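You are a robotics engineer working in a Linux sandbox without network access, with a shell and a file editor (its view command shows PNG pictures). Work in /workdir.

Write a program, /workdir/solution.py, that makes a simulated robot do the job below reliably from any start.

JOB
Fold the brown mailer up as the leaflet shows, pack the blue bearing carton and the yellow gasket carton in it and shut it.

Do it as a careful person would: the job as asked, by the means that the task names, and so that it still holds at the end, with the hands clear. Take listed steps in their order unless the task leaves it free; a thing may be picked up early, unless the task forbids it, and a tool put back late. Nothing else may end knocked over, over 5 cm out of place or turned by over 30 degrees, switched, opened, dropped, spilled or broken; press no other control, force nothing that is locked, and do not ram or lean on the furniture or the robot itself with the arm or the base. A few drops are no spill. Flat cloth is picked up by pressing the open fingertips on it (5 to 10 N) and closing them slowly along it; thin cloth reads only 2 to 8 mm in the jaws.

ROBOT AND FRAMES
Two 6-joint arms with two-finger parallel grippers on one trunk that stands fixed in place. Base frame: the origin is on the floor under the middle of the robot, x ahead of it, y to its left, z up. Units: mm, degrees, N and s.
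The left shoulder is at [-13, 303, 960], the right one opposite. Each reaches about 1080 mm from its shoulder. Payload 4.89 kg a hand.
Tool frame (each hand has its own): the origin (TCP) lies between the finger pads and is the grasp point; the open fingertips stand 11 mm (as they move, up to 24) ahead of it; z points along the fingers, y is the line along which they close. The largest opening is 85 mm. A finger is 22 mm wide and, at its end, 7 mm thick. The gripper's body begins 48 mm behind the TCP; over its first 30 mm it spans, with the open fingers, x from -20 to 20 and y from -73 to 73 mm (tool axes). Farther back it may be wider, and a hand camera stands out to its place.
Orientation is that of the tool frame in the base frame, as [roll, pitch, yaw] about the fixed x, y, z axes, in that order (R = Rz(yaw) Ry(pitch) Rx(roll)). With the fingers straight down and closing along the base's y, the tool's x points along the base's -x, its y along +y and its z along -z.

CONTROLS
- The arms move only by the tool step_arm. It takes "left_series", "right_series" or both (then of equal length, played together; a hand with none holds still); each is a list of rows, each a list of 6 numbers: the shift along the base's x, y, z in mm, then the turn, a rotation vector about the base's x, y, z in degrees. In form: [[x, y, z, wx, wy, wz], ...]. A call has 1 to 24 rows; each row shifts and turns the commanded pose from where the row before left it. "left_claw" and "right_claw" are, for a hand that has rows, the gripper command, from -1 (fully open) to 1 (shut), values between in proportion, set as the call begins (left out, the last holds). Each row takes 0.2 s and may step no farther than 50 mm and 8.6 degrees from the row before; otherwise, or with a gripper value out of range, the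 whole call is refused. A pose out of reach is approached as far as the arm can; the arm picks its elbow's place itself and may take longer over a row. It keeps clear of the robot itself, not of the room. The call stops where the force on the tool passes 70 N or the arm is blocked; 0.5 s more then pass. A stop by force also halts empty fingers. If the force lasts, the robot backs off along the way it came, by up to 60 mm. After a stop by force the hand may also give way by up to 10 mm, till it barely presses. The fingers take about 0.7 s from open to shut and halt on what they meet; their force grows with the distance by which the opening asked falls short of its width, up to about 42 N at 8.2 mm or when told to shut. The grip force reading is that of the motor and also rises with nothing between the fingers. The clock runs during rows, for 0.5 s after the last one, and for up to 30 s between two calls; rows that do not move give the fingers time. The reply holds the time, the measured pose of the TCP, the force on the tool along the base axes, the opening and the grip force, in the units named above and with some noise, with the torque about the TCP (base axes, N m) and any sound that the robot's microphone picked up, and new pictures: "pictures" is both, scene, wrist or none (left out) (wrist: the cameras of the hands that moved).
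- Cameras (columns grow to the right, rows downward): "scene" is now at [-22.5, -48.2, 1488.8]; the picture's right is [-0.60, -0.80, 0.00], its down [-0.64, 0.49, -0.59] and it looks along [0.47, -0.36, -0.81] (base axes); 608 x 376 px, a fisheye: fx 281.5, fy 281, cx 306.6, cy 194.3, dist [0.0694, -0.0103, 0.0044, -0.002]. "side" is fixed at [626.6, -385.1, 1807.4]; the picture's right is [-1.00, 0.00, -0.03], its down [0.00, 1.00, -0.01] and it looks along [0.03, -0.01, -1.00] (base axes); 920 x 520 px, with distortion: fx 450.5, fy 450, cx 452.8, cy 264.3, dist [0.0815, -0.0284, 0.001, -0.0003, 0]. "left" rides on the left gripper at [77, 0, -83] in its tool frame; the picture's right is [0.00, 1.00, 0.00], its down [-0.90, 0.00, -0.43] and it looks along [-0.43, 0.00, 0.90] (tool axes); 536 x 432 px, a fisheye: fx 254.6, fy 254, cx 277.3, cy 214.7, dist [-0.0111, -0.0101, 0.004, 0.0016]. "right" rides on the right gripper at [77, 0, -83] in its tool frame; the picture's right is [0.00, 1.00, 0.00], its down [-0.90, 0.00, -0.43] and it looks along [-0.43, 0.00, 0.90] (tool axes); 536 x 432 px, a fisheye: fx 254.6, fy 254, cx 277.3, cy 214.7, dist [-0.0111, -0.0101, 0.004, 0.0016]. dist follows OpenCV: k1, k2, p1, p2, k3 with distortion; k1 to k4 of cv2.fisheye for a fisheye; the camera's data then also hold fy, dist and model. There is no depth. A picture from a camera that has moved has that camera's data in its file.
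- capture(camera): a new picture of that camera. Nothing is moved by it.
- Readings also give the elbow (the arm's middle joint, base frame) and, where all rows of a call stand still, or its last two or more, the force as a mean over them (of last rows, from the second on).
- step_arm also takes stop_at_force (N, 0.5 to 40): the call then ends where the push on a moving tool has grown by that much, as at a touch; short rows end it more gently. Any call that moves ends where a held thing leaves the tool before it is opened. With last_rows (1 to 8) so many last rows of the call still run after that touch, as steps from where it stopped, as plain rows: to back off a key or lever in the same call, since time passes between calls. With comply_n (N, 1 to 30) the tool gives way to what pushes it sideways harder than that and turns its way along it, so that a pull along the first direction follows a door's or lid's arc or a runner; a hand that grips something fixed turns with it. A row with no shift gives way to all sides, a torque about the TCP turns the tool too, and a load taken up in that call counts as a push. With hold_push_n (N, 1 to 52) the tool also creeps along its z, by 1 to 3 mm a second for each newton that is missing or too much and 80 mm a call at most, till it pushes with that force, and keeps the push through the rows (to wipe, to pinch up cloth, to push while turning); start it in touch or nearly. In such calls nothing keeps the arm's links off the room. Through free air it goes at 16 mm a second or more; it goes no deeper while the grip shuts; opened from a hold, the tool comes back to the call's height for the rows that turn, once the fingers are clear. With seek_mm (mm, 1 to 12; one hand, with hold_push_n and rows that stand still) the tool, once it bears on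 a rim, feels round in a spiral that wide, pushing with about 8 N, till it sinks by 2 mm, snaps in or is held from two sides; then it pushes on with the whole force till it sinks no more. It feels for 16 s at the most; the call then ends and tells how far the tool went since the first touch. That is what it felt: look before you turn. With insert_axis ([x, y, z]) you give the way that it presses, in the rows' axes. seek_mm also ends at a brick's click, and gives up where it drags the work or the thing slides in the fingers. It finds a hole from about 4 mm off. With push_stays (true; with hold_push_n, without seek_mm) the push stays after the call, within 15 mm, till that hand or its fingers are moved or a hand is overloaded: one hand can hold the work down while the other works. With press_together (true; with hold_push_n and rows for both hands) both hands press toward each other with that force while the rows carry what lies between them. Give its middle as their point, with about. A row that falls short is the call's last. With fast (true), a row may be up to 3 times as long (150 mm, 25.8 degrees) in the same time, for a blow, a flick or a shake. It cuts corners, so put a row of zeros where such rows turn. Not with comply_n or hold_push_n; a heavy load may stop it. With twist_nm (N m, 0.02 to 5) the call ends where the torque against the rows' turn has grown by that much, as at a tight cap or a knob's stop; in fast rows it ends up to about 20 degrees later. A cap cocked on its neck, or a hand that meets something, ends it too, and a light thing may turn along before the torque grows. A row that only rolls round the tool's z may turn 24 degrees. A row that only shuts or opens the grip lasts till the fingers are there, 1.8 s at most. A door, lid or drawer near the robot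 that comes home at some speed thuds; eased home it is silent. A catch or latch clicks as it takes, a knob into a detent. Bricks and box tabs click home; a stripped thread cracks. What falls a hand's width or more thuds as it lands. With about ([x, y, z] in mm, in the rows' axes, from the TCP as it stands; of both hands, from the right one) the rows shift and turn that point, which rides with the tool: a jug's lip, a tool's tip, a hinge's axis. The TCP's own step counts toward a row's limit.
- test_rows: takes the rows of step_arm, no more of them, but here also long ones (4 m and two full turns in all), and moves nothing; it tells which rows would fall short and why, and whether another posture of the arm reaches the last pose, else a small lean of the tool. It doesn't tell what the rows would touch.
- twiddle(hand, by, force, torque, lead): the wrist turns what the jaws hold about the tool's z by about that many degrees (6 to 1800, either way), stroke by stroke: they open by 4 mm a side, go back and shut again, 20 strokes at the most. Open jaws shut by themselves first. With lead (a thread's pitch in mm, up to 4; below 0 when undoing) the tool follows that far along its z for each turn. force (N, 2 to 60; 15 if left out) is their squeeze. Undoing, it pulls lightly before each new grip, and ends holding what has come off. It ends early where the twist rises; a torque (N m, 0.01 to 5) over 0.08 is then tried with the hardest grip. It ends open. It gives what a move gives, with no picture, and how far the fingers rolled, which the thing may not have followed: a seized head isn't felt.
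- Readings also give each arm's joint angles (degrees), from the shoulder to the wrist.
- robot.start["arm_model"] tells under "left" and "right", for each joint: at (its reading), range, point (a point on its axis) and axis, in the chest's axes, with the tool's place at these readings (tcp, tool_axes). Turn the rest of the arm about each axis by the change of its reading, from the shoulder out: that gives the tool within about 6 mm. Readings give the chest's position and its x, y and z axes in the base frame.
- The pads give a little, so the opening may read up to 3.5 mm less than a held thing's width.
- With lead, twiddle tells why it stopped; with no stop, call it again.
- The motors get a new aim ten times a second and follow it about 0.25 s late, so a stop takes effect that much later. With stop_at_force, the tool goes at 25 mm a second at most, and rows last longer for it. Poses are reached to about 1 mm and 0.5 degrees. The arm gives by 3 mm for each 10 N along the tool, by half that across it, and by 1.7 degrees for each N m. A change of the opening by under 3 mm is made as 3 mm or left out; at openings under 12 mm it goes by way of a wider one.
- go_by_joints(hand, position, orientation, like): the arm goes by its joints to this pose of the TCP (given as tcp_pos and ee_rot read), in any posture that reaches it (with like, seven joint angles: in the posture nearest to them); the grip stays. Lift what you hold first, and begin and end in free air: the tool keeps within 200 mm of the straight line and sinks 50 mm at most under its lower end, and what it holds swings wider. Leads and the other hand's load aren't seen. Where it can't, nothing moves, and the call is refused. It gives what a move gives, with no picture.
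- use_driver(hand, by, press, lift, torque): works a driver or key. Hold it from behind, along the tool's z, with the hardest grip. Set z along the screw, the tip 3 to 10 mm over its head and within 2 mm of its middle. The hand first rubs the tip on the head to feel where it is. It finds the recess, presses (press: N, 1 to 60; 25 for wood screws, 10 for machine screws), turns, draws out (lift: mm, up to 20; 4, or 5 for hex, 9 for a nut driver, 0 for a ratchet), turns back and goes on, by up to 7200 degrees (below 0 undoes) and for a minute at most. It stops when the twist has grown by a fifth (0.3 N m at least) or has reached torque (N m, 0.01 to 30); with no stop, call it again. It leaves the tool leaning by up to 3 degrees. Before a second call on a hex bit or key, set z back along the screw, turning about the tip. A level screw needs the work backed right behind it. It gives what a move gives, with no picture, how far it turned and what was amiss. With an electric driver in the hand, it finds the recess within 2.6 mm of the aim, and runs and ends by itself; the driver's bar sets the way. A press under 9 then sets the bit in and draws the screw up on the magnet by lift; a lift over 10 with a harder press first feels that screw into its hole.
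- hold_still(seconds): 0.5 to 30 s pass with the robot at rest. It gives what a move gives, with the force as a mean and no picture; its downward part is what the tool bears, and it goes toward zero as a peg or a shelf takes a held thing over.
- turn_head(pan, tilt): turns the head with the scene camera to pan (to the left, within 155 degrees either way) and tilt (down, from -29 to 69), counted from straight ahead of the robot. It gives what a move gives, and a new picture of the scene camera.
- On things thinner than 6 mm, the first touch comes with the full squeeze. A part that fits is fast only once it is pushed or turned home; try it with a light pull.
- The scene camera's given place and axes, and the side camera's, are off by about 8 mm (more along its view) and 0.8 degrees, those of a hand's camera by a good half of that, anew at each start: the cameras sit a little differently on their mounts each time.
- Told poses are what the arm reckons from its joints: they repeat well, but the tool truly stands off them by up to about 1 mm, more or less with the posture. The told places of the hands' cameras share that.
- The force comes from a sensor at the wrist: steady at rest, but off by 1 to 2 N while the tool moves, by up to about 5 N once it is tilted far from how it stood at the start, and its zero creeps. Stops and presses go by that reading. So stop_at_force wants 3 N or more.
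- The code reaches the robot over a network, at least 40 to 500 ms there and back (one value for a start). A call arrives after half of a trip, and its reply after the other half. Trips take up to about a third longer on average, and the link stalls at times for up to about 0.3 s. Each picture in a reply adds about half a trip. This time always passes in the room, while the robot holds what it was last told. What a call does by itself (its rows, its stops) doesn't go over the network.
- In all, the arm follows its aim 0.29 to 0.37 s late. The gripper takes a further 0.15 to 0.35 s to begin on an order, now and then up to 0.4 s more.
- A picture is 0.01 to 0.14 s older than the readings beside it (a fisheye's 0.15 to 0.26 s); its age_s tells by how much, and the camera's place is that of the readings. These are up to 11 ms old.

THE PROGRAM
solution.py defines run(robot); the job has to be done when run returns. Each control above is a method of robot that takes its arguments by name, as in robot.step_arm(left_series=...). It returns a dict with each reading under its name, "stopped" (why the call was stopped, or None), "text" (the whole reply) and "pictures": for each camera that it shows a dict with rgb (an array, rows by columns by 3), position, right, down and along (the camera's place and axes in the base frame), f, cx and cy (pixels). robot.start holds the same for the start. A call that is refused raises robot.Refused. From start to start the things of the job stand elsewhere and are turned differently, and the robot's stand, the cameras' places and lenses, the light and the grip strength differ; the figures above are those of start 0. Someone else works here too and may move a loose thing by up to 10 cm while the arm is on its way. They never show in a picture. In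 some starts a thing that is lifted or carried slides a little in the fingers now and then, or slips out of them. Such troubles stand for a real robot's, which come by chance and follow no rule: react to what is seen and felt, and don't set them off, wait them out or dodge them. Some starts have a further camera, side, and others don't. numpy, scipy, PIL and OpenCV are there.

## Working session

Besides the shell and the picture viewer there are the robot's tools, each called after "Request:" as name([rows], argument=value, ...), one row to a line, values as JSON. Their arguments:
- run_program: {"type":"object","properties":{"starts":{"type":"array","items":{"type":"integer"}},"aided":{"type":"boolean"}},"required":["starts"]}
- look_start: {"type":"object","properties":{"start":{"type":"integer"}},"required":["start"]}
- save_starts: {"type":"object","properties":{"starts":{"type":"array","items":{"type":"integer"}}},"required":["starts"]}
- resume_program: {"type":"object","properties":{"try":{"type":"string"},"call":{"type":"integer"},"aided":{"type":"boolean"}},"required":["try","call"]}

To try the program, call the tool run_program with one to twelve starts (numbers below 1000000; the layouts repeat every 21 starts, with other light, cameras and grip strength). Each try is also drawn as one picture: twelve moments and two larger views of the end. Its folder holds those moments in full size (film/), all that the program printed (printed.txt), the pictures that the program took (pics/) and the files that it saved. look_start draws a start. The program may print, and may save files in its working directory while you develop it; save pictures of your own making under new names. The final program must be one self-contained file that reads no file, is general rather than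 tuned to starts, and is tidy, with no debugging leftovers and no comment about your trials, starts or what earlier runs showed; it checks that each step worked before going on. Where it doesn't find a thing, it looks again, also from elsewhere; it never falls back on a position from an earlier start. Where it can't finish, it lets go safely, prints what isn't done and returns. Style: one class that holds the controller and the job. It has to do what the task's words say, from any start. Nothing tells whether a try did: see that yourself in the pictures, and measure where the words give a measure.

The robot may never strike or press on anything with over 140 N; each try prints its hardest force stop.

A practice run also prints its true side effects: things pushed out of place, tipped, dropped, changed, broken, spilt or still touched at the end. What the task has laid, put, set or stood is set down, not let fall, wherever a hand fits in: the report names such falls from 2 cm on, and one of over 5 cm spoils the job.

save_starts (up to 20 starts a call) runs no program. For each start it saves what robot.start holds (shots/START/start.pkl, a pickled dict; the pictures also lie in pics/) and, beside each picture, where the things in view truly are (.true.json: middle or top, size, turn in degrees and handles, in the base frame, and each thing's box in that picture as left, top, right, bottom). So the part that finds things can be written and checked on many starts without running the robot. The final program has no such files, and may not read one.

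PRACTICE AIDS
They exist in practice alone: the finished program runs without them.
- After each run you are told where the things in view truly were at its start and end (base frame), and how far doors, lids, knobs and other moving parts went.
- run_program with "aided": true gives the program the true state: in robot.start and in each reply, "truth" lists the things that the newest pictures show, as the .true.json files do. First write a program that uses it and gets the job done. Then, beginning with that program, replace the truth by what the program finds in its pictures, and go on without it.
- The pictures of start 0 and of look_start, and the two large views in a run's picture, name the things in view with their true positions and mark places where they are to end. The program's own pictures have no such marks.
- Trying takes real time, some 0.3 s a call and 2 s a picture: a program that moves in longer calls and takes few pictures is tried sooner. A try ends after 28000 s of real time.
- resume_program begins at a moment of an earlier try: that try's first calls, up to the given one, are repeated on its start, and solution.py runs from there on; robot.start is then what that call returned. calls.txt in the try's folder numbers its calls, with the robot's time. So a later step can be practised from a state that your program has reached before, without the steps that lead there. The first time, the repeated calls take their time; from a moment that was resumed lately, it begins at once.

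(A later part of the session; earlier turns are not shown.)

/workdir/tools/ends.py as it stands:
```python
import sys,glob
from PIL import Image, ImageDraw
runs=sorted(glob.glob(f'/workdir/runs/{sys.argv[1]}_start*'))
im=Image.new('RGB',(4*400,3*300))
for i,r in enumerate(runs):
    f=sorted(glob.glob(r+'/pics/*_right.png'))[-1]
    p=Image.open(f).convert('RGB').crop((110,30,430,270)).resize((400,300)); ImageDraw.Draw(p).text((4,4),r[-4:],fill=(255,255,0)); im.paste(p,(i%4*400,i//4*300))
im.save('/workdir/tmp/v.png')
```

View /workdir/tmp/v.png

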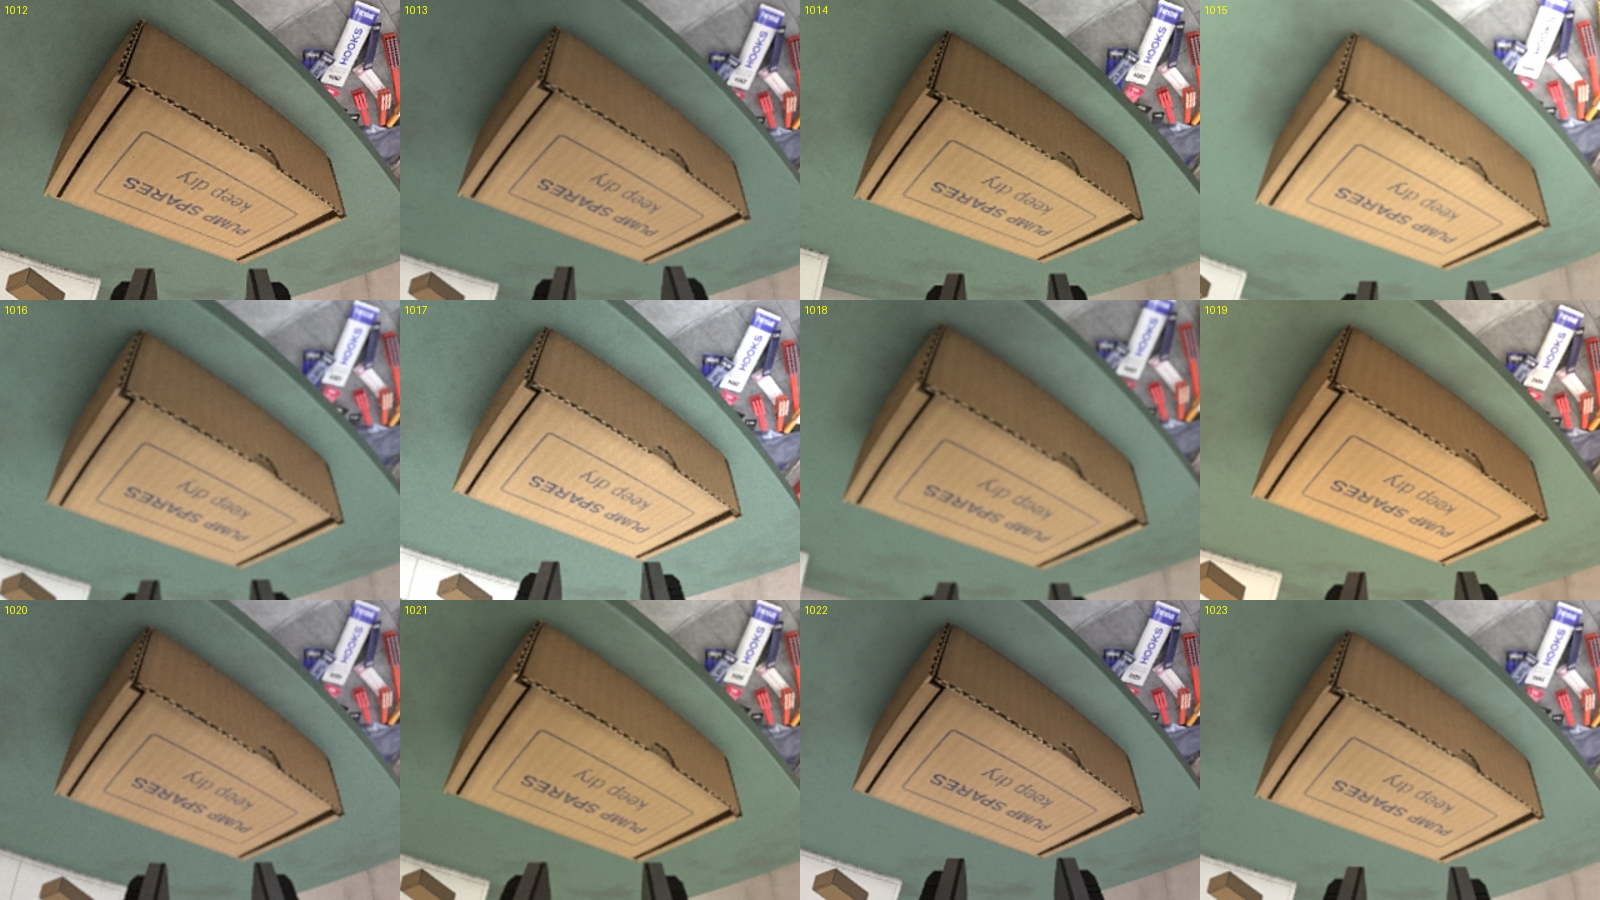

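View /workdir/runs/072_start1022/film.png

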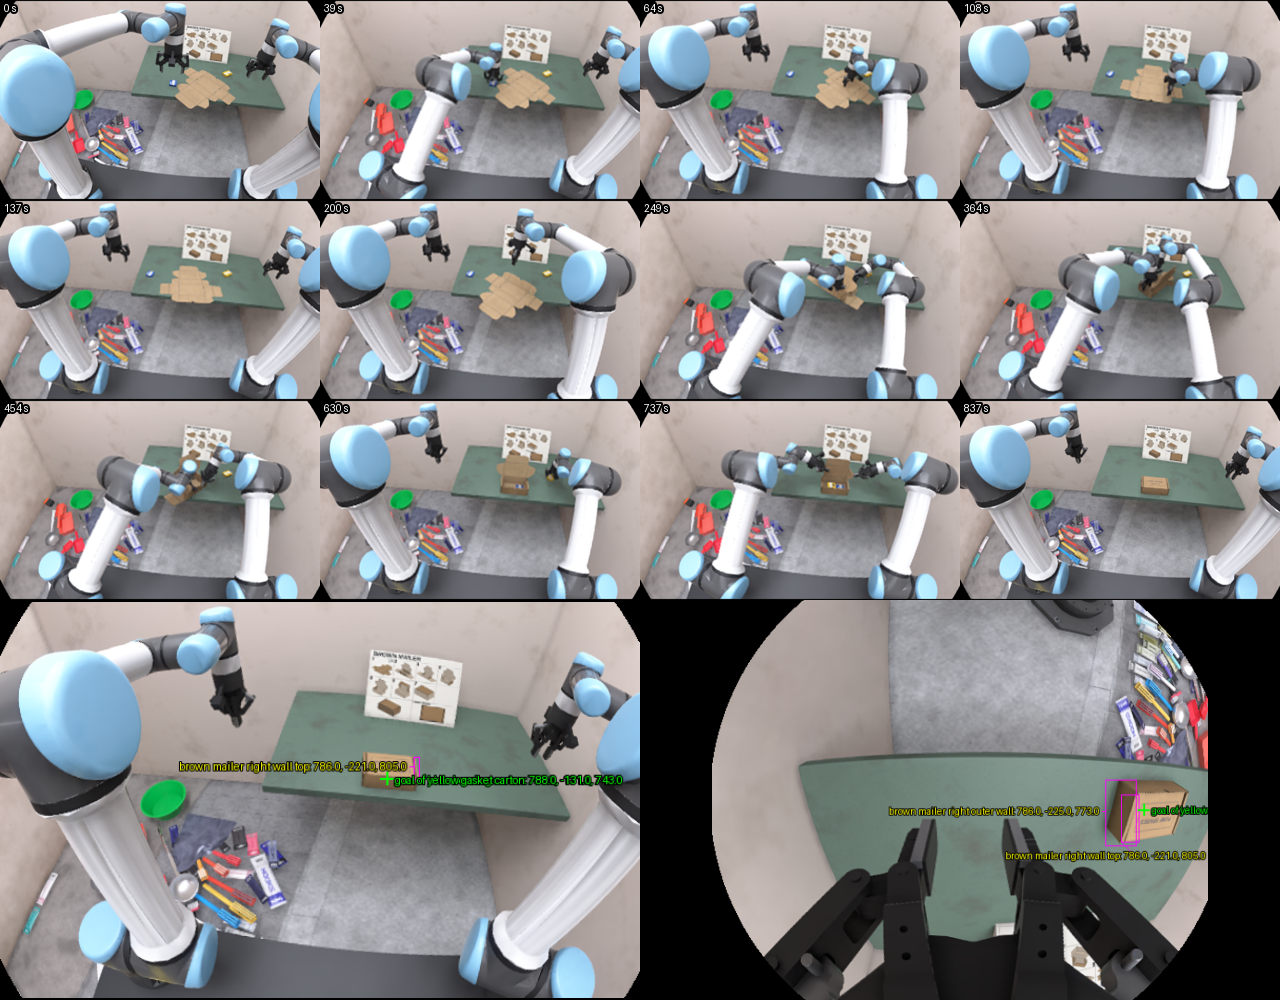

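Request:
run_program(starts=[1024,1025,1026,1027,1028,1029,1030,1031,1032,1046])

```text
start 1024: the program ran to its end; ended at 707 s after 326 calls; force stops 0; side effects: none; picture: runs/073_start1024/film.png
truly, at the start (base frame, mm): brown mailer middle [807.0, -353.0, 741.0], turned -107.0 degrees; blue bearing carton middle [777.0, 7.0, 749.0], turned 70.0 degrees; brown mailer inside top [811.0, -354.0, 743.0], turned -107.0 degrees; yellow gasket carton middle [915.0, -623.0, 750.0], turned 18.0 degrees; brown mailer right front ear middle [691.0, -438.0, 741.0], turned to -0.0 degrees (shut 90.0, open 0.0); brown mailer right inner wall middle [750.0, -539.0, 741.0], turned to 0.0 degrees (shut 90.0, open 0.0); brown mailer right wall top middle [760.0, -506.0, 741.0], turned to 0.0 degrees (shut 90.0, open 0.0); brown mailer right outer wall middle [771.0, -473.0, 741.0], turned to -0.0 degrees (shut 90.0, open 0.0); brown mailer front wall middle [723.0, -327.0, 741.0], turned to 0.0 degrees (shut 90.0, open 0.0); brown mailer left front ear middle [758.0, -218.0, 741.0], turned to -0.0 degrees (shut 90.0, open 0.0)
truly, at the end (base frame, mm): brown mailer middle [735.0, -129.0, 741.0], turned -89.0 degrees; blue bearing carton middle [730.0, -168.0, 752.0], turned 91.0 degrees; brown mailer inside top [739.0, -129.0, 743.0], turned -89.0 degrees; yellow gasket carton middle [732.0, -106.0, 753.0], turned 1.0 degrees; brown mailer right wall top middle [736.0, -219.0, 805.0], turned to 90.0 degrees (shut 90.0, open 0.0); brown mailer right front ear middle [704.0, -220.0, 772.0], turned to 89.5 degrees (shut 90.0, open 0.0); brown mailer right outer wall middle [736.0, -222.0, 773.0], turned to 89.6 degrees (shut 90.0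, open 0.0); brown mailer right inner wall middle [736.0, -215.0, 774.0], turned to 89.4 degrees (shut 90.0, open 0.0); brown mailer right lid wing middle [737.0, -211.0, 779.0], turned to 90.0 degrees (shut 90.0, open 0.0); brown mailer right back ear middle [767.0, -219.0, 771.0], turned to 89.5 degrees (shut 90.0, open 0.0)
truly, parts that move: brown mailer right front ear turns from 90 (shut) to 0 (open) degrees: -0 at the start, -0 to 170.8 on the way, 89.5 at the end; brown mailer right inner wall turns from 90 (shut) to 0 (open) degrees: 0 at the start, 0 to 108.4 on the way, 89.4 at the end; brown mailer right wall top turns from 90 (shut) to 0 (open) degrees: 0 at the start, 0 to 98.8 on the way, 90 at the end; brown mailer right outer wall turns from 90 (shut) to 0 (open) degrees: -0 at the start, -0 to 90.5 on the way, 89.6 at the end; brown mailer front wall turns from 90 (shut) to 0 (open) degrees: 0 at the start, 0 to 99.3 on the way, 89.3 at the end; brown mailer left front ear turns from 90 (shut) to 0 (open) degrees: -0 at the start, -0 to 171.6 on the way, 89.5 at the end; brown mailer left inner wall turns from 90 (shut) to 0 (open) degrees: 0 at the start, 0 to 108.9 on the way, 92.5 at the end; brown mailer left wall top turns from 90 (shut) to 0 (open) degrees: 0 at the start, 0 to 99 on the way, 86.8 at the end
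The mailer is folded, packed and shut.

start 1025: the program ran to its end; ended at 741 s after 326 calls; force stops 0; side effects: none; picture: runs/073_start1025/film.png
truly, at the start (base frame, mm): brown mailer middle [734.0, -297.0, 741.0], turned -107.0 degrees; blue bearing carton middle [872.0, 94.0, 749.0], turned -140.0 degrees; brown mailer inside top [738.0, -298.0, 743.0], turned -107.0 degrees; yellow gasket carton middle [705.0, -637.0, 750.0], turned -29.0 degrees; brown mailer right inner wall middle [676.0, -482.0, 741.0], turned to 0.0 degrees (shut 90.0, open 0.0); brown mailer right wall top middle [687.0, -449.0, 741.0], turned to 0.0 degrees (shut 90.0, open 0.0); brown mailer right front ear middle [617.0, -381.0, 741.0], turned to -0.0 degrees (shut 90.0, open 0.0); brown mailer right outer wall middle [697.0, -416.0, 741.0], turned to -0.0 degrees (shut 90.0, open 0.0); brown mailer left front ear middle [686.0, -161.0, 741.0], turned to -0.0 degrees (shut 90.0, open 0.0); brown mailer left inner wall middle [792.0, -112.0, 741.0], turned to 0.0 degrees (shut 90.0, open 0.0); brown mailer right back ear middle [783.0, -432.0, 741.0], turned to 0.0 degrees (shut 90.0, open 0.0); brown mailer left wall top middle [782.0, -144.0, 741.0], turned to 0.0 degrees (shut 90.0, open 0.0); brown mailer left outer wall middle [772.0, -178.0, 741.0], turned to -0.0 degrees (shut 90.0, open 0.0); brown mailer front wall middle [651.0, -271.0, 741.0], turned to 0.0 degrees (shut 90.0, open 0.0)
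truly, at the end (base frame, mm): brown mailer middle [683.0, -125.0, 741.0], turned -89.0 degrees; blue bearing carton middle [680.0, -165.0, 752.0], turned -90.0 degrees; brown mailer inside top [687.0, -125.0, 743.0], turned -89.0 degrees; yellow gasket carton middle [680.0, -104.0, 753.0], turned 0.0 degrees; brown mailer right wall top middle [684.0, -216.0, 805.0], turned to 88.8 degrees (shut 90.0, open 0.0); brown mailer right front ear middle [652.0, -216.0, 772.0], turned to 89.5 degrees (shut 90.0, open 0.0); brown mailer right outer wall middle [684.0, -219.0, 773.0], turned to 89.6 degrees (shut 90.0, open 0.0); brown mailer right inner wall middle [684.0, -212.0, 774.0], turned to 90.5 degrees (shut 90.0, open 0.0); brown mailer right lid wing middle [685.0, -207.0, 779.0], turned to 90.2 degrees (shut 90.0, open 0.0)
truly, parts that move: brown mailer right inner wall turns from 90 (shut) to 0 (open) degrees: 0 at the start, 0 to 107 on the way, 90.5 at the end; brown mailer right wall top turns from 90 (shut) to 0 (open) degrees: 0 at the start, 0 to 98.9 on the way, 88.8 at the end; brown mailer right front ear turns from 90 (shut) to 0 (open) degrees: -0 at the start, -0 to 171.8 on the way, 89.5 at the end; brown mailer right outer wall turns from 90 (shut) to 0 (open) degrees: -0 at the start, -0 to 90.5 on the way, 89.6 at the end; brown mailer left front ear turns from 90 (shut) to 0 (open) degrees: -0 at the start, -0 to 170.4 on the way, 89.5 at the end; brown mailer left inner wall turns from 90 (shut) to 0 (open) degrees: 0 at the start, 0 to 109 on the way, 91.9 at the end; brown mailer right back ear turns from 90 (shut) to 0 (open) degrees: 0 at the start, -76.3 to 159.6 on the way, 89.5 at the end; brown mailer left wall top turns from 90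 (shut) to 0 (open) degrees: 0 at the start, 0 to 99 on the way, 87.4 at the end
The mailer is folded, packed and shut.

start 1026: the program ran to its end; ended at 899 s after 356 calls; force stops 0; side effects: none; picture: runs/073_start1026/film.png
truly, at the start (base frame, mm): brown mailer middle [867.0, -258.0, 741.0], turned 52.0 degrees; blue bearing carton middle [736.0, 40.0, 749.0], turned 32.0 degrees; brown mailer inside top [864.0, -256.0, 743.0], turned 52.0 degrees; yellow gasket carton middle [696.0, -512.0, 750.0], turned -150.0 degrees; brown mailer left inner wall middle [749.0, -412.0, 741.0], turned to 0.0 degrees (shut 90.0, open 0.0); brown mailer left wall top middle [770.0, -385.0, 741.0], turned to 0.0 degrees (shut 90.0, open 0.0); brown mailer tuck flap middle [663.0, -102.0, 741.0], turned to -0.0 degrees (shut 90.0, open 0.0); brown mailer left back ear middle [728.0, -297.0, 741.0], turned to 0.0 degrees (shut 90.0, open 0.0); brown mailer left outer wall middle [791.0, -357.0, 741.0], turned to -0.0 degrees (shut 90.0, open 0.0); brown mailer left lid wing middle [664.0, -235.0, 741.0], turned to 0.0 degrees (shut 90.0, open 0.0); brown mailer left front ear middle [866.0, -402.0, 741.0], turned to -0.0 degrees (shut 90.0, open 0.0); brown mailer lid middle [729.0, -152.0, 741.0], turned to -0.0 degrees (shut 90.0, open 0.0); brown mailer right lid wing middle [792.0, -68.0, 741.0], turned to 0.0 degrees (shut 90.0, open 0.0)
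truly, at the end (base frame, mm): brown mailer middle [684.0, -127.0, 741.0], turned -90.0 degrees; blue bearing carton middle [681.0, -167.0, 752.0], turned 90.0 degrees; brown mailer inside top [688.0, -127.0, 743.0], turned -90.0 degrees; yellow gasket carton middle [680.0, -104.0, 753.0], turned -179.0 degrees; brown mailer right wall top middle [684.0, -218.0, 805.0], turned to 87.2 degrees (shut 90.0, open 0.0); brown mailer right front ear middle [653.0, -218.0, 772.0], turned to 89.5 degrees (shut 90.0, open 0.0); brown mailer right outer wall middle [684.0, -221.0, 773.0], turned to 89.6 degrees (shut 90.0, open 0.0); brown mailer right inner wall middle [684.0, -214.0, 774.0], turned to 92.2 degrees (shut 90.0, open 0.0); brown mailer right lid wing middle [685.0, -208.0, 779.0], turned to 92.1 degrees (shut 90.0, open 0.0); brown mailer right back ear middle [715.0, -217.0, 771.0], turned to 89.5 degrees (shut 90.0, open 0.0)
truly, parts that move: brown mailer left inner wall turns from 90 (shut) to 0 (open) degrees: 0 at the start, 0 to 108.8 on the way, 91.7 at the end; brown mailer left wall top turns from 90 (shut) to 0 (open) degrees: 0 at the start, 0 to 99 on the way, 87.7 at the end; brown mailer tuck flap turns from 90 (shut) to 0 (open) degrees: -0 at the start, -3.7 to 115.5 on the way, 88.2 at the end; brown mailer left back ear turns from 90 (shut) to 0 (open) degrees: 0 at the start, -77.2 to 160.6 on the way, 89.5 at the end; brown mailer left outer wall turns from 90 (shut) to 0 (open) degrees: -0 at the start, -0 to 90.5 on the way, 89.6 at the end; brown mailer left lid wing turns from 90 (shut) to 0 (open) degrees: 0 at the start, 0 to 172 on the way, 90.5 at the end; brown mailer left front ear turns from 90 (shut) to 0 (open) degrees: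 -0 at the start, -0 to 171.3 on the way, 89.5 at the end; brown mailer lid turns from 90 (shut) to 0 (open) degrees: -0 at the start, -23.1 to 91.4 on the way, 91.4 at the end
The mailer is folded, packed and shut.

start 1027: the program ran to its end; ended at 717 s after 334 calls; force stops 0; side effects: none; picture: runs/073_start1027/film.png
truly, at the start (base frame, mm): brown mailer middle [776.0, -351.0, 741.0], turned -19.0 degrees; blue bearing carton middle [912.0, 99.0, 749.0], turned -10.0 degrees; brown mailer inside top [777.0, -348.0, 743.0], turned -19.0 degrees; yellow gasket carton middle [877.0, -637.0, 750.0], turned 176.0 degrees; brown mailer left front ear middle [639.0, -397.0, 741.0], turned to -0.0 degrees (shut 90.0, open 0.0); brown mailer left inner wall middle [592.0, -289.0, 741.0], turned to -0.0 degrees (shut 90.0, open 0.0); brown mailer left wall top middle [625.0, -300.0, 741.0], turned to -0.0 degrees (shut 90.0, open 0.0); brown mailer left outer wall middle [658.0, -311.0, 741.0], turned to -0.0 degrees (shut 90.0, open 0.0); brown mailer left lid wing middle [732.0, -152.0, 741.0], turned to 0.0 degrees (shut 90.0, open 0.0); brown mailer front wall middle [748.0, -434.0, 741.0], turned to 0.0 degrees (shut 90.0, open 0.0); brown mailer left back ear middle [695.0, -232.0, 741.0], turned to 0.0 degrees (shut 90.0, open 0.0); brown mailer tuck flap middle [858.0, -108.0, 741.0], turned to -0.0 degrees (shut 90.0, open 0.0); brown mailer lid middle [832.0, -186.0, 741.0], turned to -0.0 degrees (shut 90.0, open 0.0); brown mailer back wall middle [804.0, -268.0, 741.0], turned to -0.0 degrees (shut 90.0, open 0.0)
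truly, at the end (base frame, mm): brown mailer middle [681.0, -133.0, 741.0], turned -90.0 degrees; blue bearing carton middle [674.0, -173.0, 752.0], turned 0.0 degrees; brown mailer inside top [685.0, -133.0, 743.0], turned -90.0 degrees; yellow gasket carton middle [678.0, -111.0, 753.0], turned 180.0 degrees; brown mailer right wall top middle [681.0, -223.0, 805.0], turned to 87.2 degrees (shut 90.0, open 0.0); brown mailer right front ear middle [649.0, -223.0, 772.0], turned to 89.5 degrees (shut 90.0, open 0.0); brown mailer right outer wall middle [681.0, -226.0, 773.0], turned to 89.6 degrees (shut 90.0, open 0.0); brown mailer right inner wall middle [681.0, -219.0, 774.0], turned to 92.1 degrees (shut 90.0, open 0.0); brown mailer right lid wing middle [682.0, -213.0, 779.0], turned to 93.9 degrees (shut 90.0, open 0.0); brown mailer right back ear middle [712.0, -223.0, 771.0], turned to 89.5 degrees (shut 90.0, open 0.0)
truly, parts that move: brown mailer left front ear turns from 90 (shut) to 0 (open) degrees: -0 at the start, -0 to 170.9 on the way, 89.5 at the end; brown mailer left inner wall turns from 90 (shut) to 0 (open) degrees: -0 at the start, -0 to 101.3 on the way, 91.2 at the end; brown mailer left wall top turns from 90 (shut) to 0 (open) degrees: -0 at the start, -0 to 99.1 on the way, 88.1 at the end; brown mailer left outer wall turns from 90 (shut) to 0 (open) degrees: -0 at the start, -0 to 90.5 on the way, 89.6 at the end; brown mailer left lid wing turns from 90 (shut) to 0 (open) degrees: 0 at the start, 0 to 172 on the way, 91.7 at the end; brown mailer front wall turns from 90 (shut) to 0 (open) degrees: 0 at the start, 0 to 99.1 on the way, 89.3 at the end; brown mailer left back ear turns from 90 (shut) to 0 (open) degrees: 0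 at the start, -77 to 158.8 on the way, 89.5 at the end; brown mailer tuck flap turns from 90 (shut) to 0 (open) degrees: -0 at the start, -3.5 to 114.8 on the way, 88.3 at the end
The mailer is folded, packed and shut.

start 1028: the program ran to its end; ended at 773 s after 348 calls; force stops 0; side effects: none; picture: runs/073_start1028/film.png
truly, at the start (base frame, mm): brown mailer middle [808.0, -339.0, 741.0], turned 115.0 degrees; blue bearing carton middle [800.0, 3.0, 749.0], turned -152.0 degrees; brown mailer inside top [804.0, -341.0, 743.0], turned 115.0 degrees; yellow gasket carton middle [797.0, -605.0, 750.0], turned -40.0 degrees; brown mailer tuck flap middle [575.0, -447.0, 741.0], turned to -0.0 degrees (shut 90.0, open 0.0); brown mailer left lid wing middle [694.0, -508.0, 741.0], turned to 0.0 degrees (shut 90.0, open 0.0); brown mailer lid middle [650.0, -413.0, 741.0], turned to -0.0 degrees (shut 90.0, open 0.0); brown mailer right inner wall middle [726.0, -163.0, 741.0], turned to 0.0 degrees (shut 90.0, open 0.0); brown mailer left back ear middle [778.0, -480.0, 741.0], turned to 0.0 degrees (shut 90.0, open 0.0); brown mailer right wall top middle [741.0, -194.0, 741.0], turned to 0.0 degrees (shut 90.0, open 0.0); brown mailer back wall middle [728.0, -376.0, 741.0], turned to -0.0 degrees (shut 90.0, open 0.0); brown mailer right lid wing middle [605.0, -317.0, 741.0], turned to 0.0 degrees (shut 90.0, open 0.0); brown mailer right outer wall middle [755.0, -226.0, 741.0], turned to -0.0 degrees (shut 90.0, open 0.0); brown mailer right front ear middle [838.0, -199.0, 741.0], turned to -0.0 degrees (shut 90.0, open 0.0); brown mailer right back ear middle [681.0, -271.0, 741.0], turned to 0.0 degrees (shut 90.0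, open 0.0); brown mailer left outer wall middle [860.0, -453.0, 741.0], turned to -0.0 degrees (shut 90.0, open 0.0)
truly, at the end (base frame, mm): brown mailer middle [683.0, -143.0, 741.0], turned -89.0 degrees; blue bearing carton middle [677.0, -182.0, 752.0], turned -90.0 degrees; brown mailer inside top [687.0, -143.0, 743.0], turned -89.0 degrees; yellow gasket carton middle [680.0, -120.0, 753.0], turned 2.0 degrees; brown mailer right wall top middle [685.0, -233.0, 805.0], turned to 89.4 degrees (shut 90.0, open 0.0); brown mailer right front ear middle [653.0, -233.0, 772.0], turned to 89.5 degrees (shut 90.0, open 0.0); brown mailer right outer wall middle [685.0, -236.0, 773.0], turned to 89.6 degrees (shut 90.0, open 0.0); brown mailer right lid wing middle [686.0, -225.0, 779.0], turned to 89.1 degrees (shut 90.0, open 0.0); brown mailer right inner wall middle [685.0, -229.0, 774.0], turned to 89.9 degrees (shut 90.0, open 0.0); brown mailer right back ear middle [716.0, -232.0, 771.0], turned to 89.5 degrees (shut 90.0, open 0.0)
truly, parts that move: brown mailer tuck flap turns from 90 (shut) to 0 (open) degrees: -0 at the start, -3.5 to 114.1 on the way, 88.4 at the end; brown mailer left lid wing turns from 90 (shut) to 0 (open) degrees: 0 at the start, 0 to 172 on the way, 90.3 at the end; brown mailer lid turns from 90 (shut) to 0 (open) degrees: -0 at the start, -24.2 to 91.2 on the way, 91.2 at the end; brown mailer right inner wall turns from 90 (shut) to 0 (open) degrees: 0 at the start, 0 to 110 on the way, 89.9 at the end; brown mailer left back ear turns from 90 (shut) to 0 (open) degrees: 0 at the start, -76.7 to 162.6 on the way, 89.6 at the end; brown mailer right wall top turns from 90 (shut) to 0 (open) degrees: 0 at the start,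 0 to 99.3 on the way, 89.4 at the end; brown mailer back wall turns from 90 (shut) to 0 (open) degrees: -0 at the start, -0 to 161.8 on the way, 91.2 at the end; brown mailer right lid wing turns from 90 (shut) to 0 (open) degrees: 0 at the start, 0 to 166.9 on the way, 89.1 at the end
The mailer is folded, packed and shut.

start 1029: the program ran to its end; ended at 700 s after 326 calls; force stops 0; side effects: none; picture: runs/073_start1029/film.png
truly, at the start (base frame, mm): brown mailer middle [770.0, -326.0, 741.0], turned -114.0 degrees; blue bearing carton middle [706.0, -69.0, 749.0], turned -15.0 degrees; brown mailer inside top [774.0, -327.0, 743.0], turned -114.0 degrees; yellow gasket carton middle [729.0, -735.0, 750.0], turned -49.0 degrees; brown mailer right inner wall middle [692.0, -503.0, 741.0], turned to 0.0 degrees (shut 90.0, open 0.0); brown mailer right front ear middle [645.0, -396.0, 741.0], turned to -0.0 degrees (shut 90.0, open 0.0); brown mailer right wall top middle [706.0, -472.0, 741.0], turned to 0.0 degrees (shut 90.0, open 0.0); brown mailer right outer wall middle [720.0, -440.0, 741.0], turned to -0.0 degrees (shut 90.0, open 0.0); brown mailer left front ear middle [737.0, -185.0, 741.0], turned to -0.0 degrees (shut 90.0, open 0.0); brown mailer right back ear middle [803.0, -466.0, 741.0], turned to 0.0 degrees (shut 90.0, open 0.0); brown mailer front wall middle [690.0, -290.0, 741.0], turned to 0.0 degrees (shut 90.0, open 0.0); brown mailer left inner wall middle [849.0, -148.0, 741.0], turned to 0.0 degrees (shut 90.0, open 0.0)
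truly, at the end (base frame, mm): brown mailer middle [680.0, -149.0, 741.0], turned -90.0 degrees; blue bearing carton middle [674.0, -188.0, 752.0], turned -1.0 degrees; brown mailer inside top [684.0, -149.0, 743.0], turned -90.0 degrees; yellow gasket carton middle [676.0, -126.0, 753.0], turned 0.0 degrees; brown mailer right wall top middle [680.0, -240.0, 805.0], turned to 86.7 degrees (shut 90.0, open 0.0); brown mailer right front ear middle [648.0, -240.0, 772.0], turned to 89.5 degrees (shut 90.0, open 0.0); brown mailer right outer wall middle [680.0, -243.0, 773.0], turned to 89.6 degrees (shut 90.0, open 0.0); brown mailer right inner wall middle [680.0, -236.0, 774.0], turned to 92.7 degrees (shut 90.0, open 0.0); brown mailer right lid wing middle [681.0, -231.0, 779.0], turned to 90.2 degrees (shut 90.0, open 0.0); brown mailer right back ear middle [711.0, -239.0, 771.0], turned to 89.5 degrees (shut 90.0, open 0.0)
truly, parts that move: brown mailer right inner wall turns from 90 (shut) to 0 (open) degrees: 0 at the start, 0 to 111 on the way, 92.7 at the end; brown mailer right front ear turns from 90 (shut) to 0 (open) degrees: -0 at the start, -0 to 170.9 on the way, 89.5 at the end; brown mailer right wall top turns from 90 (shut) to 0 (open) degrees: 0 at the start, 0 to 97.7 on the way, 86.7 at the end; brown mailer right outer wall turns from 90 (shut) to 0 (open) degrees: -0 at the start, -0 to 90.5 on the way, 89.6 at the end; brown mailer left front ear turns from 90 (shut) to 0 (open) degrees: -0 at the start, -0 to 172 on the way, 89.5 at the end; brown mailer right back ear turns from 90 (shut) to 0 (open) degrees: 0 at the start, -77 to 158 on the way, 89.5 at the end; brown mailer front wall turns from 90 (shut) to 0 (open) degrees: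 0 at the start, 0 to 99.7 on the way, 89.3 at the end; brown mailer left inner wall turns from 90 (shut) to 0 (open) degrees: 0 at the start, 0 to 111.3 on the way, 93.3 at the end
The mailer is folded, packed and shut.

start 1030: the program ran to its end; ended at 778 s after 362 calls; force stops 0; side effects: none; picture: runs/073_start1030/film.png
truly, at the start (base frame, mm): brown mailer middle [882.0, -307.0, 741.0], turned 58.0 degrees; blue bearing carton middle [838.0, 37.0, 749.0], turned 49.0 degrees; brown mailer inside top [878.0, -305.0, 743.0], turned 58.0 degrees; yellow gasket carton middle [952.0, -576.0, 750.0], turned 9.0 degrees; brown mailer right lid wing middle [790.0, -125.0, 741.0], turned to 0.0 degrees (shut 90.0, open 0.0); brown mailer tuck flap middle [664.0, -170.0, 741.0], turned to -0.0 degrees (shut 90.0, open 0.0); brown mailer left inner wall middle [778.0, -471.0, 741.0], turned to 0.0 degrees (shut 90.0, open 0.0); brown mailer lid middle [734.0, -214.0, 741.0], turned to -0.0 degrees (shut 90.0, open 0.0); brown mailer left wall top middle [796.0, -442.0, 741.0], turned to 0.0 degrees (shut 90.0, open 0.0); brown mailer left lid wing middle [678.0, -303.0, 741.0], turned to 0.0 degrees (shut 90.0, open 0.0); brown mailer left back ear middle [747.0, -358.0, 741.0], turned to 0.0 degrees (shut 90.0, open 0.0); brown mailer right back ear middle [870.0, -164.0, 741.0], turned to 0.0 degrees (shut 90.0, open 0.0); brown mailer left outer wall middle [815.0, -413.0, 741.0], turned to -0.0 degrees (shut 90.0, open 0.0)
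truly, at the end (base frame, mm): brown mailer middle [731.0, -132.0, 741.0], turned -89.0 degrees; blue bearing carton middle [727.0, -178.0, 752.0], turned 89.0 degrees; brown mailer inside top [735.0, -132.0, 743.0], turned -89.0 degrees; yellow gasket carton middle [728.0, -110.0, 753.0], turned 1.0 degrees; brown mailer right wall top middle [732.0, -223.0, 805.0], turned to 87.1 degrees (shut 90.0, open 0.0); brown mailer right front ear middle [700.0, -223.0, 772.0], turned to 89.5 degrees (shut 90.0, open 0.0); brown mailer right outer wall middle [732.0, -226.0, 773.0], turned to 89.6 degrees (shut 90.0, open 0.0); brown mailer right inner wall middle [732.0, -219.0, 774.0], turned to 92.3 degrees (shut 90.0, open 0.0); brown mailer right lid wing middle [733.0, -214.0, 779.0], turned to 92.2 degrees (shut 90.0, open 0.0); brown mailer right back ear middle [763.0, -222.0, 771.0], turned to 89.5 degrees (shut 90.0, open 0.0)
truly, parts that move: brown mailer right lid wing turns from 90 (shut) to 0 (open) degrees: 0 at the start, 0 to 170.1 on the way, 92.2 at the end; brown mailer tuck flap turns from 90 (shut) to 0 (open) degrees: -0 at the start, -3.7 to 114.9 on the way, 88.3 at the end; brown mailer left inner wall turns from 90 (shut) to 0 (open) degrees: 0 at the start, 0 to 104.7 on the way, 91.8 at the end; brown mailer lid turns from 90 (shut) to 0 (open) degrees: -0 at the start, -22.8 to 91.3 on the way, 91.3 at the end; brown mailer left wall top turns from 90 (shut) to 0 (open) degrees: 0 at the start, 0 to 98.9 on the way, 87.5 at the end; brown mailer left lid wing turns from 90 (shut) to 0 (open) degrees: 0 at the start, 0 to 172 on the way, 90.2 at the end; brown mailer left back ear turns from 90 (shut) to 0 (open) degrees: 0 at the start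, -76.3 to 160.8 on the way, 89.5 at the end; brown mailer right back ear turns from 90 (shut) to 0 (open) degrees: 0 at the start, -76.3 to 161 on the way, 89.5 at the end
The mailer is folded, packed and shut.

start 1031: the program ran to its end; ended at 734 s after 343 calls; force stops 0; side effects: none; picture: runs/073_start1031/film.png
truly, at the start (base frame, mm): brown mailer middle [855.0, -349.0, 741.0], turned 137.0 degrees; blue bearing carton middle [907.0, 42.0, 749.0], turned -173.0 degrees; brown mailer inside top [852.0, -352.0, 743.0], turned 137.0 degrees; yellow gasket carton middle [774.0, -665.0, 750.0], turned -36.0 degrees; brown mailer right lid wing middle [658.0, -404.0, 741.0], turned to 0.0 degrees (shut 90.0, open 0.0); brown mailer tuck flap middle [678.0, -536.0, 741.0], turned to -0.0 degrees (shut 90.0, open 0.0); brown mailer lid middle [735.0, -476.0, 741.0], turned to -0.0 degrees (shut 90.0, open 0.0); brown mailer right back ear middle [712.0, -333.0, 741.0], turned to 0.0 degrees (shut 90.0, open 0.0); brown mailer back wall middle [794.0, -413.0, 741.0], turned to -0.0 degrees (shut 90.0, open 0.0); brown mailer left lid wing middle [812.0, -548.0, 741.0], turned to 0.0 degrees (shut 90.0, open 0.0); brown mailer right outer wall middle [764.0, -263.0, 741.0], turned to -0.0 degrees (shut 90.0, open 0.0); brown mailer right wall top middle [739.0, -239.0, 741.0], turned to 0.0 degrees (shut 90.0, open 0.0); brown mailer right inner wall middle [714.0, -215.0, 741.0], turned to 0.0 degrees (shut 90.0, open 0.0); brown mailer left back ear middle [879.0, -491.0, 741.0], turned to 0.0 degrees (shut 90.0, open 0.0); brown mailer right front ear middle [831.0, -207.0, 741.0], turned to -0.0 degrees (shut 90.0, open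 0.0); brown mailer left outer wall middle [946.0, -435.0, 741.0], turned to -0.0 degrees (shut 90.0, open 0.0)
truly, at the end (base frame, mm): brown mailer middle [729.0, -129.0, 741.0], turned -88.0 degrees; blue bearing carton middle [727.0, -174.0, 752.0], turned -179.0 degrees; brown mailer inside top [733.0, -128.0, 743.0], turned -88.0 degrees; yellow gasket carton middle [725.0, -106.0, 753.0], turned 2.0 degrees; brown mailer right wall top middle [732.0, -219.0, 805.0], turned to 86.9 degrees (shut 90.0, open 0.0); brown mailer right front ear middle [700.0, -220.0, 772.0], turned to 89.5 degrees (shut 90.0, open 0.0); brown mailer right outer wall middle [732.0, -222.0, 773.0], turned to 89.6 degrees (shut 90.0, open 0.0); brown mailer right inner wall middle [732.0, -215.0, 774.0], turned to 92.4 degrees (shut 90.0, open 0.0); brown mailer right lid wing middle [732.0, -210.0, 779.0], turned to 90.5 degrees (shut 90.0, open 0.0); brown mailer right back ear middle [762.0, -218.0, 771.0], turned to 89.5 degrees (shut 90.0, open 0.0)
truly, parts that move: brown mailer right lid wing turns from 90 (shut) to 0 (open) degrees: 0 at the start, 0 to 166.2 on the way, 90.5 at the end; brown mailer tuck flap turns from 90 (shut) to 0 (open) degrees: -0 at the start, -3.7 to 116.9 on the way, 88.3 at the end; brown mailer lid turns from 90 (shut) to 0 (open) degrees: -0 at the start, -23.3 to 91.2 on the way, 91.2 at the end; brown mailer right back ear turns from 90 (shut) to 0 (open) degrees: 0 at the start, -77.6 to 161.1 on the way, 89.5 at the end; brown mailer back wall turns from 90 (shut) to 0 (open) degrees: -0 at the start, -0.1 to 162.1 on the way, 91.2 at the end; brown mailer left lid wing turns from 90 (shut) to 0 (open) degrees: 0 at the start, 0 to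 172 on the way, 91.4 at the end; brown mailer right outer wall turns from 90 (shut) to 0 (open) degrees: -0 at the start, -0 to 90.6 on the way, 89.6 at the end; brown mailer right wall top turns from 90 (shut) to 0 (open) degrees: 0 at the start, 0 to 98.8 on the way, 86.9 at the end
The mailer is folded, packed and shut.

start 1032: the program ran to its end; ended at 795 s after 356 calls; force stops 0; side effects: none; picture: runs/073_start1032/film.png
truly, at the start (base frame, mm): brown mailer middle [843.0, -370.0, 741.0], turned 37.0 degrees; blue bearing carton middle [688.0, -74.0, 749.0], turned -94.0 degrees; brown mailer inside top [841.0, -367.0, 743.0], turned 37.0 degrees; yellow gasket carton middle [966.0, -582.0, 750.0], turned -20.0 degrees; brown mailer tuck flap middle [688.0, -165.0, 741.0], turned to -0.0 degrees (shut 90.0, open 0.0); brown mailer lid middle [738.0, -231.0, 741.0], turned to -0.0 degrees (shut 90.0, open 0.0); brown mailer left inner wall middle [688.0, -487.0, 741.0], turned to 0.0 degrees (shut 90.0, open 0.0); brown mailer left lid wing middle [654.0, -294.0, 741.0], turned to 0.0 degrees (shut 90.0, open 0.0); brown mailer left wall top middle [715.0, -467.0, 741.0], turned to 0.0 degrees (shut 90.0, open 0.0); brown mailer right lid wing middle [822.0, -167.0, 741.0], turned to 0.0 degrees (shut 90.0, open 0.0); brown mailer left outer wall middle [743.0, -446.0, 741.0], turned to -0.0 degrees (shut 90.0, open 0.0); brown mailer left back ear middle [699.0, -370.0, 741.0], turned to 0.0 degrees (shut 90.0, open 0.0); brown mailer left front ear middle [804.0, -509.0, 741.0], turned to -0.0 degrees (shut 90.0, open 0.0); brown mailer back wall middle [790.0, -300.0, 741.0], turned to -0.0 degrees (shut 90.0,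 open 0.0); brown mailer right back ear middle [883.0, -232.0, 741.0], turned to 0.0 degrees (shut 90.0, open 0.0)
truly, at the end (base frame, mm): brown mailer middle [683.0, -127.0, 741.0], turned -90.0 degrees; blue bearing carton middle [680.0, -168.0, 752.0], turned -90.0 degrees; brown mailer inside top [687.0, -127.0, 743.0], turned -90.0 degrees; yellow gasket carton middle [680.0, -106.0, 753.0], turned 0.0 degrees; brown mailer right wall top middle [684.0, -217.0, 805.0], turned to 87.8 degrees (shut 90.0, open 0.0); brown mailer right front ear middle [652.0, -218.0, 772.0], turned to 89.5 degrees (shut 90.0, open 0.0); brown mailer right outer wall middle [684.0, -221.0, 773.0], turned to 89.6 degrees (shut 90.0, open 0.0); brown mailer right inner wall middle [684.0, -214.0, 774.0], turned to 91.5 degrees (shut 90.0, open 0.0); brown mailer right lid wing middle [684.0, -208.0, 779.0], turned to 91.8 degrees (shut 90.0, open 0.0)
truly, parts that move: brown mailer tuck flap turns from 90 (shut) to 0 (open) degrees: -0 at the start, -3.5 to 113.9 on the way, 88.3 at the end; brown mailer lid turns from 90 (shut) to 0 (open) degrees: -0 at the start, -23.5 to 91.3 on the way, 91.3 at the end; brown mailer left inner wall turns from 90 (shut) to 0 (open) degrees: 0 at the start, 0 to 106.8 on the way, 92.1 at the end; brown mailer left lid wing turns from 90 (shut) to 0 (open) degrees: 0 at the start, 0 to 172 on the way, 90.6 at the end; brown mailer left wall top turns from 90 (shut) to 0 (open) degrees: 0 at the start, 0 to 98.9 on the way, 87.2 at the end; brown mailer right lid wing turns from 90 (shut) to 0 (open) degrees: 0 at the start, 0 to 167 on the way, 91.8 at the end; brown mailer left outer wall turns from 90 (shut) to 0 (open) degrees: -0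 at the start, -0 to 90.5 on the way, 89.6 at the end; brown mailer left back ear turns from 90 (shut) to 0 (open) degrees: 0 at the start, -76.4 to 160.1 on the way, 89.5 at the end
The mailer is folded, packed and shut.

start 1046: the program ran to its end; ended at 681 s after 327 calls; force stops 0; side effects: none; picture: runs/073_start1046/film.png
truly, at the start (base frame, mm): brown mailer middle [734.0, -297.0, 741.0], turned -107.0 degrees; blue bearing carton middle [872.0, 94.0, 749.0], turned -140.0 degrees; brown mailer inside top [738.0, -298.0, 743.0], turned -107.0 degrees; yellow gasket carton middle [705.0, -637.0, 750.0], turned -29.0 degrees; brown mailer right front ear middle [617.0, -381.0, 741.0], turned to -0.0 degrees (shut 90.0, open 0.0); brown mailer front wall middle [651.0, -271.0, 741.0], turned to 0.0 degrees (shut 90.0, open 0.0); brown mailer right wall top middle [687.0, -449.0, 741.0], turned to 0.0 degrees (shut 90.0, open 0.0); brown mailer right inner wall middle [676.0, -482.0, 741.0], turned to 0.0 degrees (shut 90.0, open 0.0); brown mailer right outer wall middle [697.0, -416.0, 741.0], turned to -0.0 degrees (shut 90.0, open 0.0)
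truly, at the end (base frame, mm): brown mailer middle [677.0, -128.0, 741.0], turned -90.0 degrees; blue bearing carton middle [672.0, -167.0, 752.0], turned -91.0 degrees; brown mailer inside top [681.0, -128.0, 743.0], turned -90.0 degrees; yellow gasket carton middle [677.0, -105.0, 753.0], turned 1.0 degrees; brown mailer right wall top middle [678.0, -218.0, 805.0], turned to 87.5 degrees (shut 90.0, open 0.0); brown mailer right front ear middle [646.0, -218.0, 772.0], turned to 89.5 degrees (shut 90.0, open 0.0); brown mailer right outer wall middle [678.0, -221.0, 773.0], turned to 89.6 degrees (shut 90.0, open 0.0); brown mailer right inner wall middle [678.0, -214.0, 774.0], turned to 91.9 degrees (shut 90.0, open 0.0); brown mailer right lid wing middle [679.0, -209.0, 779.0], turned to 90.6 degrees (shut 90.0, open 0.0); brown mailer right back ear middle [708.0, -217.0, 771.0], turned to 89.5 degrees (shut 90.0, open 0.0)
truly, parts that move: brown mailer right front ear turns from 90 (shut) to 0 (open) degrees: -0 at the start, -0 to 172 on the way, 89.5 at the end; brown mailer front wall turns from 90 (shut) to 0 (open) degrees: 0 at the start, 0 to 99.5 on the way, 89.3 at the end; brown mailer right wall top turns from 90 (shut) to 0 (open) degrees: 0 at the start, 0 to 99.1 on the way, 87.5 at the end; brown mailer right inner wall turns from 90 (shut) to 0 (open) degrees: 0 at the start, 0 to 108.4 on the way, 91.9 at the end; brown mailer right outer wall turns from 90 (shut) to 0 (open) degrees: -0 at the start, -0 to 90.5 on the way, 89.6 at the end; brown mailer left inner wall turns from 90 (shut) to 0 (open) degrees: 0 at the start, 0 to 110.4 on the way, 93.4 at the end; brown mailer left wall top turns from 90 (shut) to 0 (open) degrees: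 0 at the start, 0 to 98.9 on the way, 85.9 at the end; brown mailer left front ear turns from 90 (shut) to 0 (open) degrees: -0 at the start, -0 to 170.6 on the way, 89.5 at the end
The mailer is folded, packed and shut.
```

```bash
cd /workdir
cmp solution.py tmp/final_2.py && cmp solution.py runs/073_start1046/solution.py && cmp solution.py runs/072_start1012/solution.py && echo "same as tested"
grep -c "^class " solution.py; grep -nE "open\(|pickle|truth|json|print\(|TODO|debug" solution.py
python3 tools/ends.py 073
python3 - <<'E'
import glob,os
# order of hand-camera pictures from the start of packing on: a repeated pick shows as extra pictures
for r in sorted(glob.glob('runs/07[23]_start*')):
    fs=sorted(glob.glob(r+'/pics/*.png'))
    s=''.join(os.path.basename(f)[4].upper() for f in fs if not os.path.basename(f).startswith('000'))
    print(r[-4:],len(s),s)
E
```

```text
same as tested
1
1409:                print(f"Stopped: {error}. Not done: {', '.join(name for _, name in steps)}.")
1412:        print("The mailer is folded, packed and shut.")
1012 33 LRLLLLRLLLRRRRRLLRLLRLLLLLRRRRRLR
1013 38 LRLLLLRRRLLLRRRRRLLRLLRLLLLLLLLRRRRRLR
1014 37 LRLLLLRRRRRLLLRRRRRLLRLLRLLLLLRRRRRLR
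1015 38 LRLLLLLLLLRRLLLRRRRRLLRLLRLLLLLRRRRRLR
1016 34 LRLLLLRRLLLRRRRRLLRLLRLLLLLRRRRRLR
1017 42 LRLLLLLLLLLLLLRRLLLRRRRRLLRLLRLLLLLRRRRRLR
1018 40 LRLLLLLLLLRRRRLLLRRRRRLLRLLRLLLLLRRRRRLR
1019 35 LRLLLLRRLLLRRRRRLLRLLRLLLLLLRRRRRLR
1020 34 LRLLLLRRLLLRRRRRLLRLLRLLLLLRRRRRLR
1021 38 LRLLLLLLLRRRLLLRRRRRLLRLLRLLLLLRRRRRLR
1022 39 LRLLLLRRRRLLLRRRRRLLRLLRLLLLLLRRRRRRRLR
1023 35 LRLLLLRRRLLLRRRRRLLRLLRLLLLLRRRRRLR
1024 34 LRLLLLRRLLLRRRRRLLRLLRLLLLLRRRRRLR
1025 34 LRLLLLRRLLLRRRRRLLRLLRLLLLLRRRRRLR
1026 38 LRLLLLRLRLRRLLLRRRRRLLRLLRLLLLLRRRRRLR
1027 35 LRLLLLRRRLLLRRRRRLLRLLRLLLLLRRRRRLR
1028 37 LRLLLLRRRRLLLRRRRRLLRLLRLLLLLLRRRRRLR
1029 34 LRLLLLRRLLLRRRRRLLRLLRLLLLLRRRRRLR
1030 39 LRLLLLRRRRLLLRRRRRLLRLLRLLLLLLRRRRRRRLR
1031 36 LRLLLLRRRLLLRRRRRLLRLLRLLLLLLRRRRRLR
1032 38 LRLLLLRRRRLLLRRRRRLLRLLRLLLLLRRRRRRRLR
1046 34 LRLLLLRRLLLRRRRRLLRLLRLLLLLRRRRRLR
```

View /workdir/tmp/v.png

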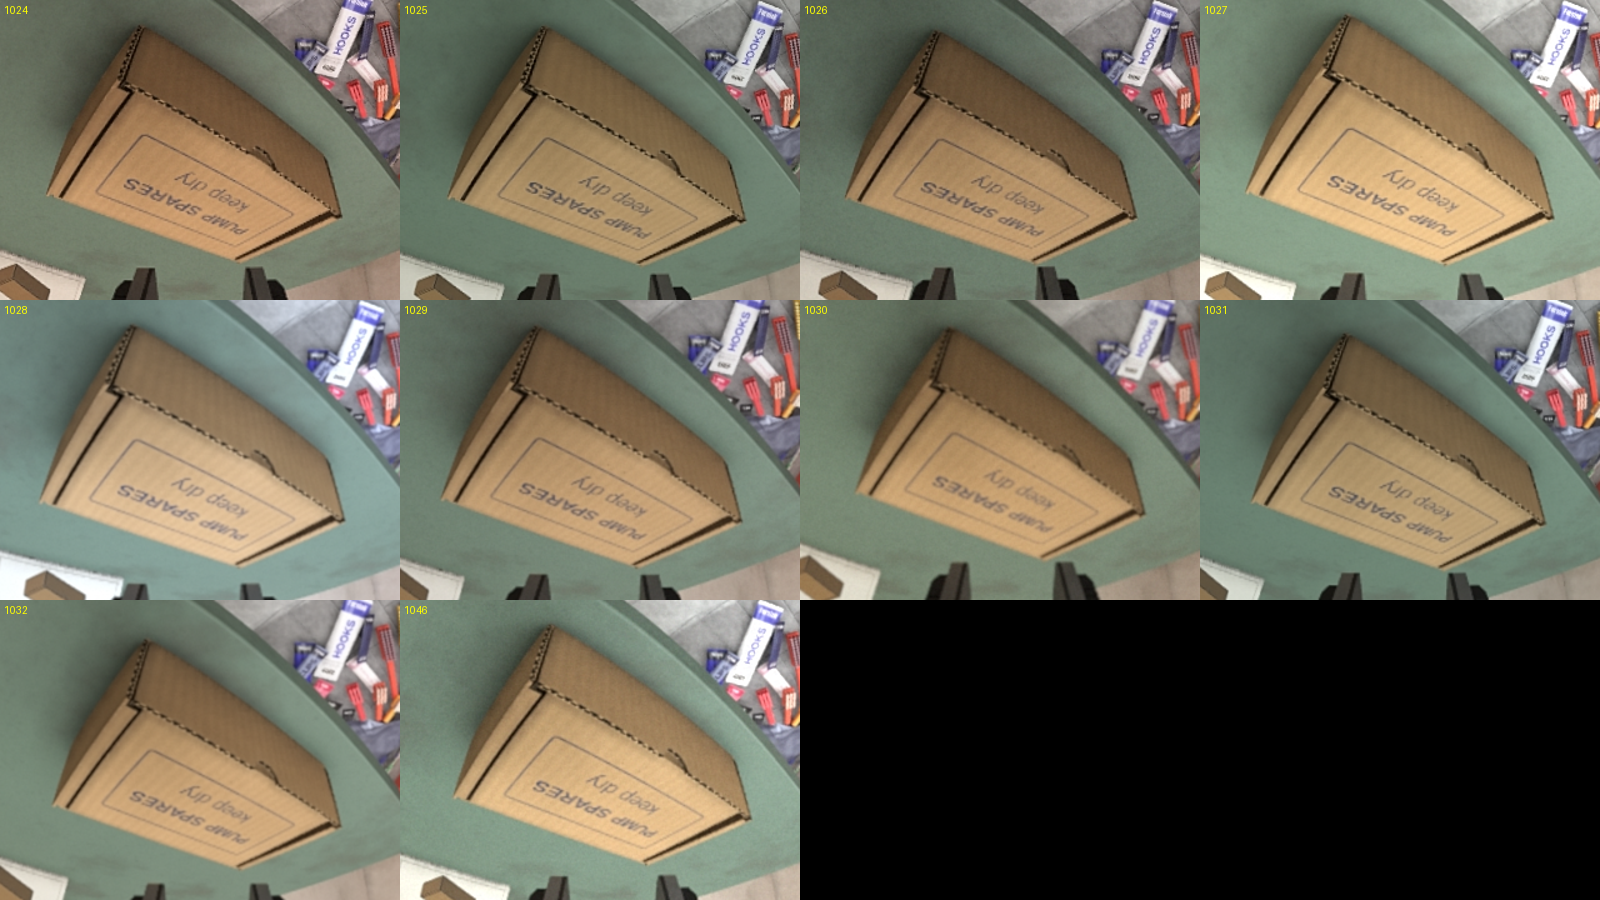

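```bash
cd /workdir; python3 - <<'E'
import glob,os
from PIL import Image, ImageDraw
def pics(r): return [f for f in sorted(glob.glob(f'runs/{r}/pics/*.png')) if not os.path.basename(f).startswith('000')]
rows=[('072_start1013',slice(-15,-7)),('072_start1022',slice(-9,-2)),('073_start1030',slice(-9,-2)),('073_start1032',slice(-9,-2)),('072_start1017',slice(6,14)),('072_start1021',slice(2,9))]
W,H=230,185
im=Image.new('RGB',(8*W,len(rows)*H))
for j,(r,s) in enumerate(rows):
    for i,f in enumerate(pics(r)[s]):
        p=Image.open(f).convert('RGB').resize((W,H)); ImageDraw.Draw(p).text((3,3),r[-4:]+' '+os.path.basename(f)[:5],fill=(255,255,0)); im.paste(p,(i*W,j*H))
im.save('tmp/v.png')
E
```

```text
(no output)
```

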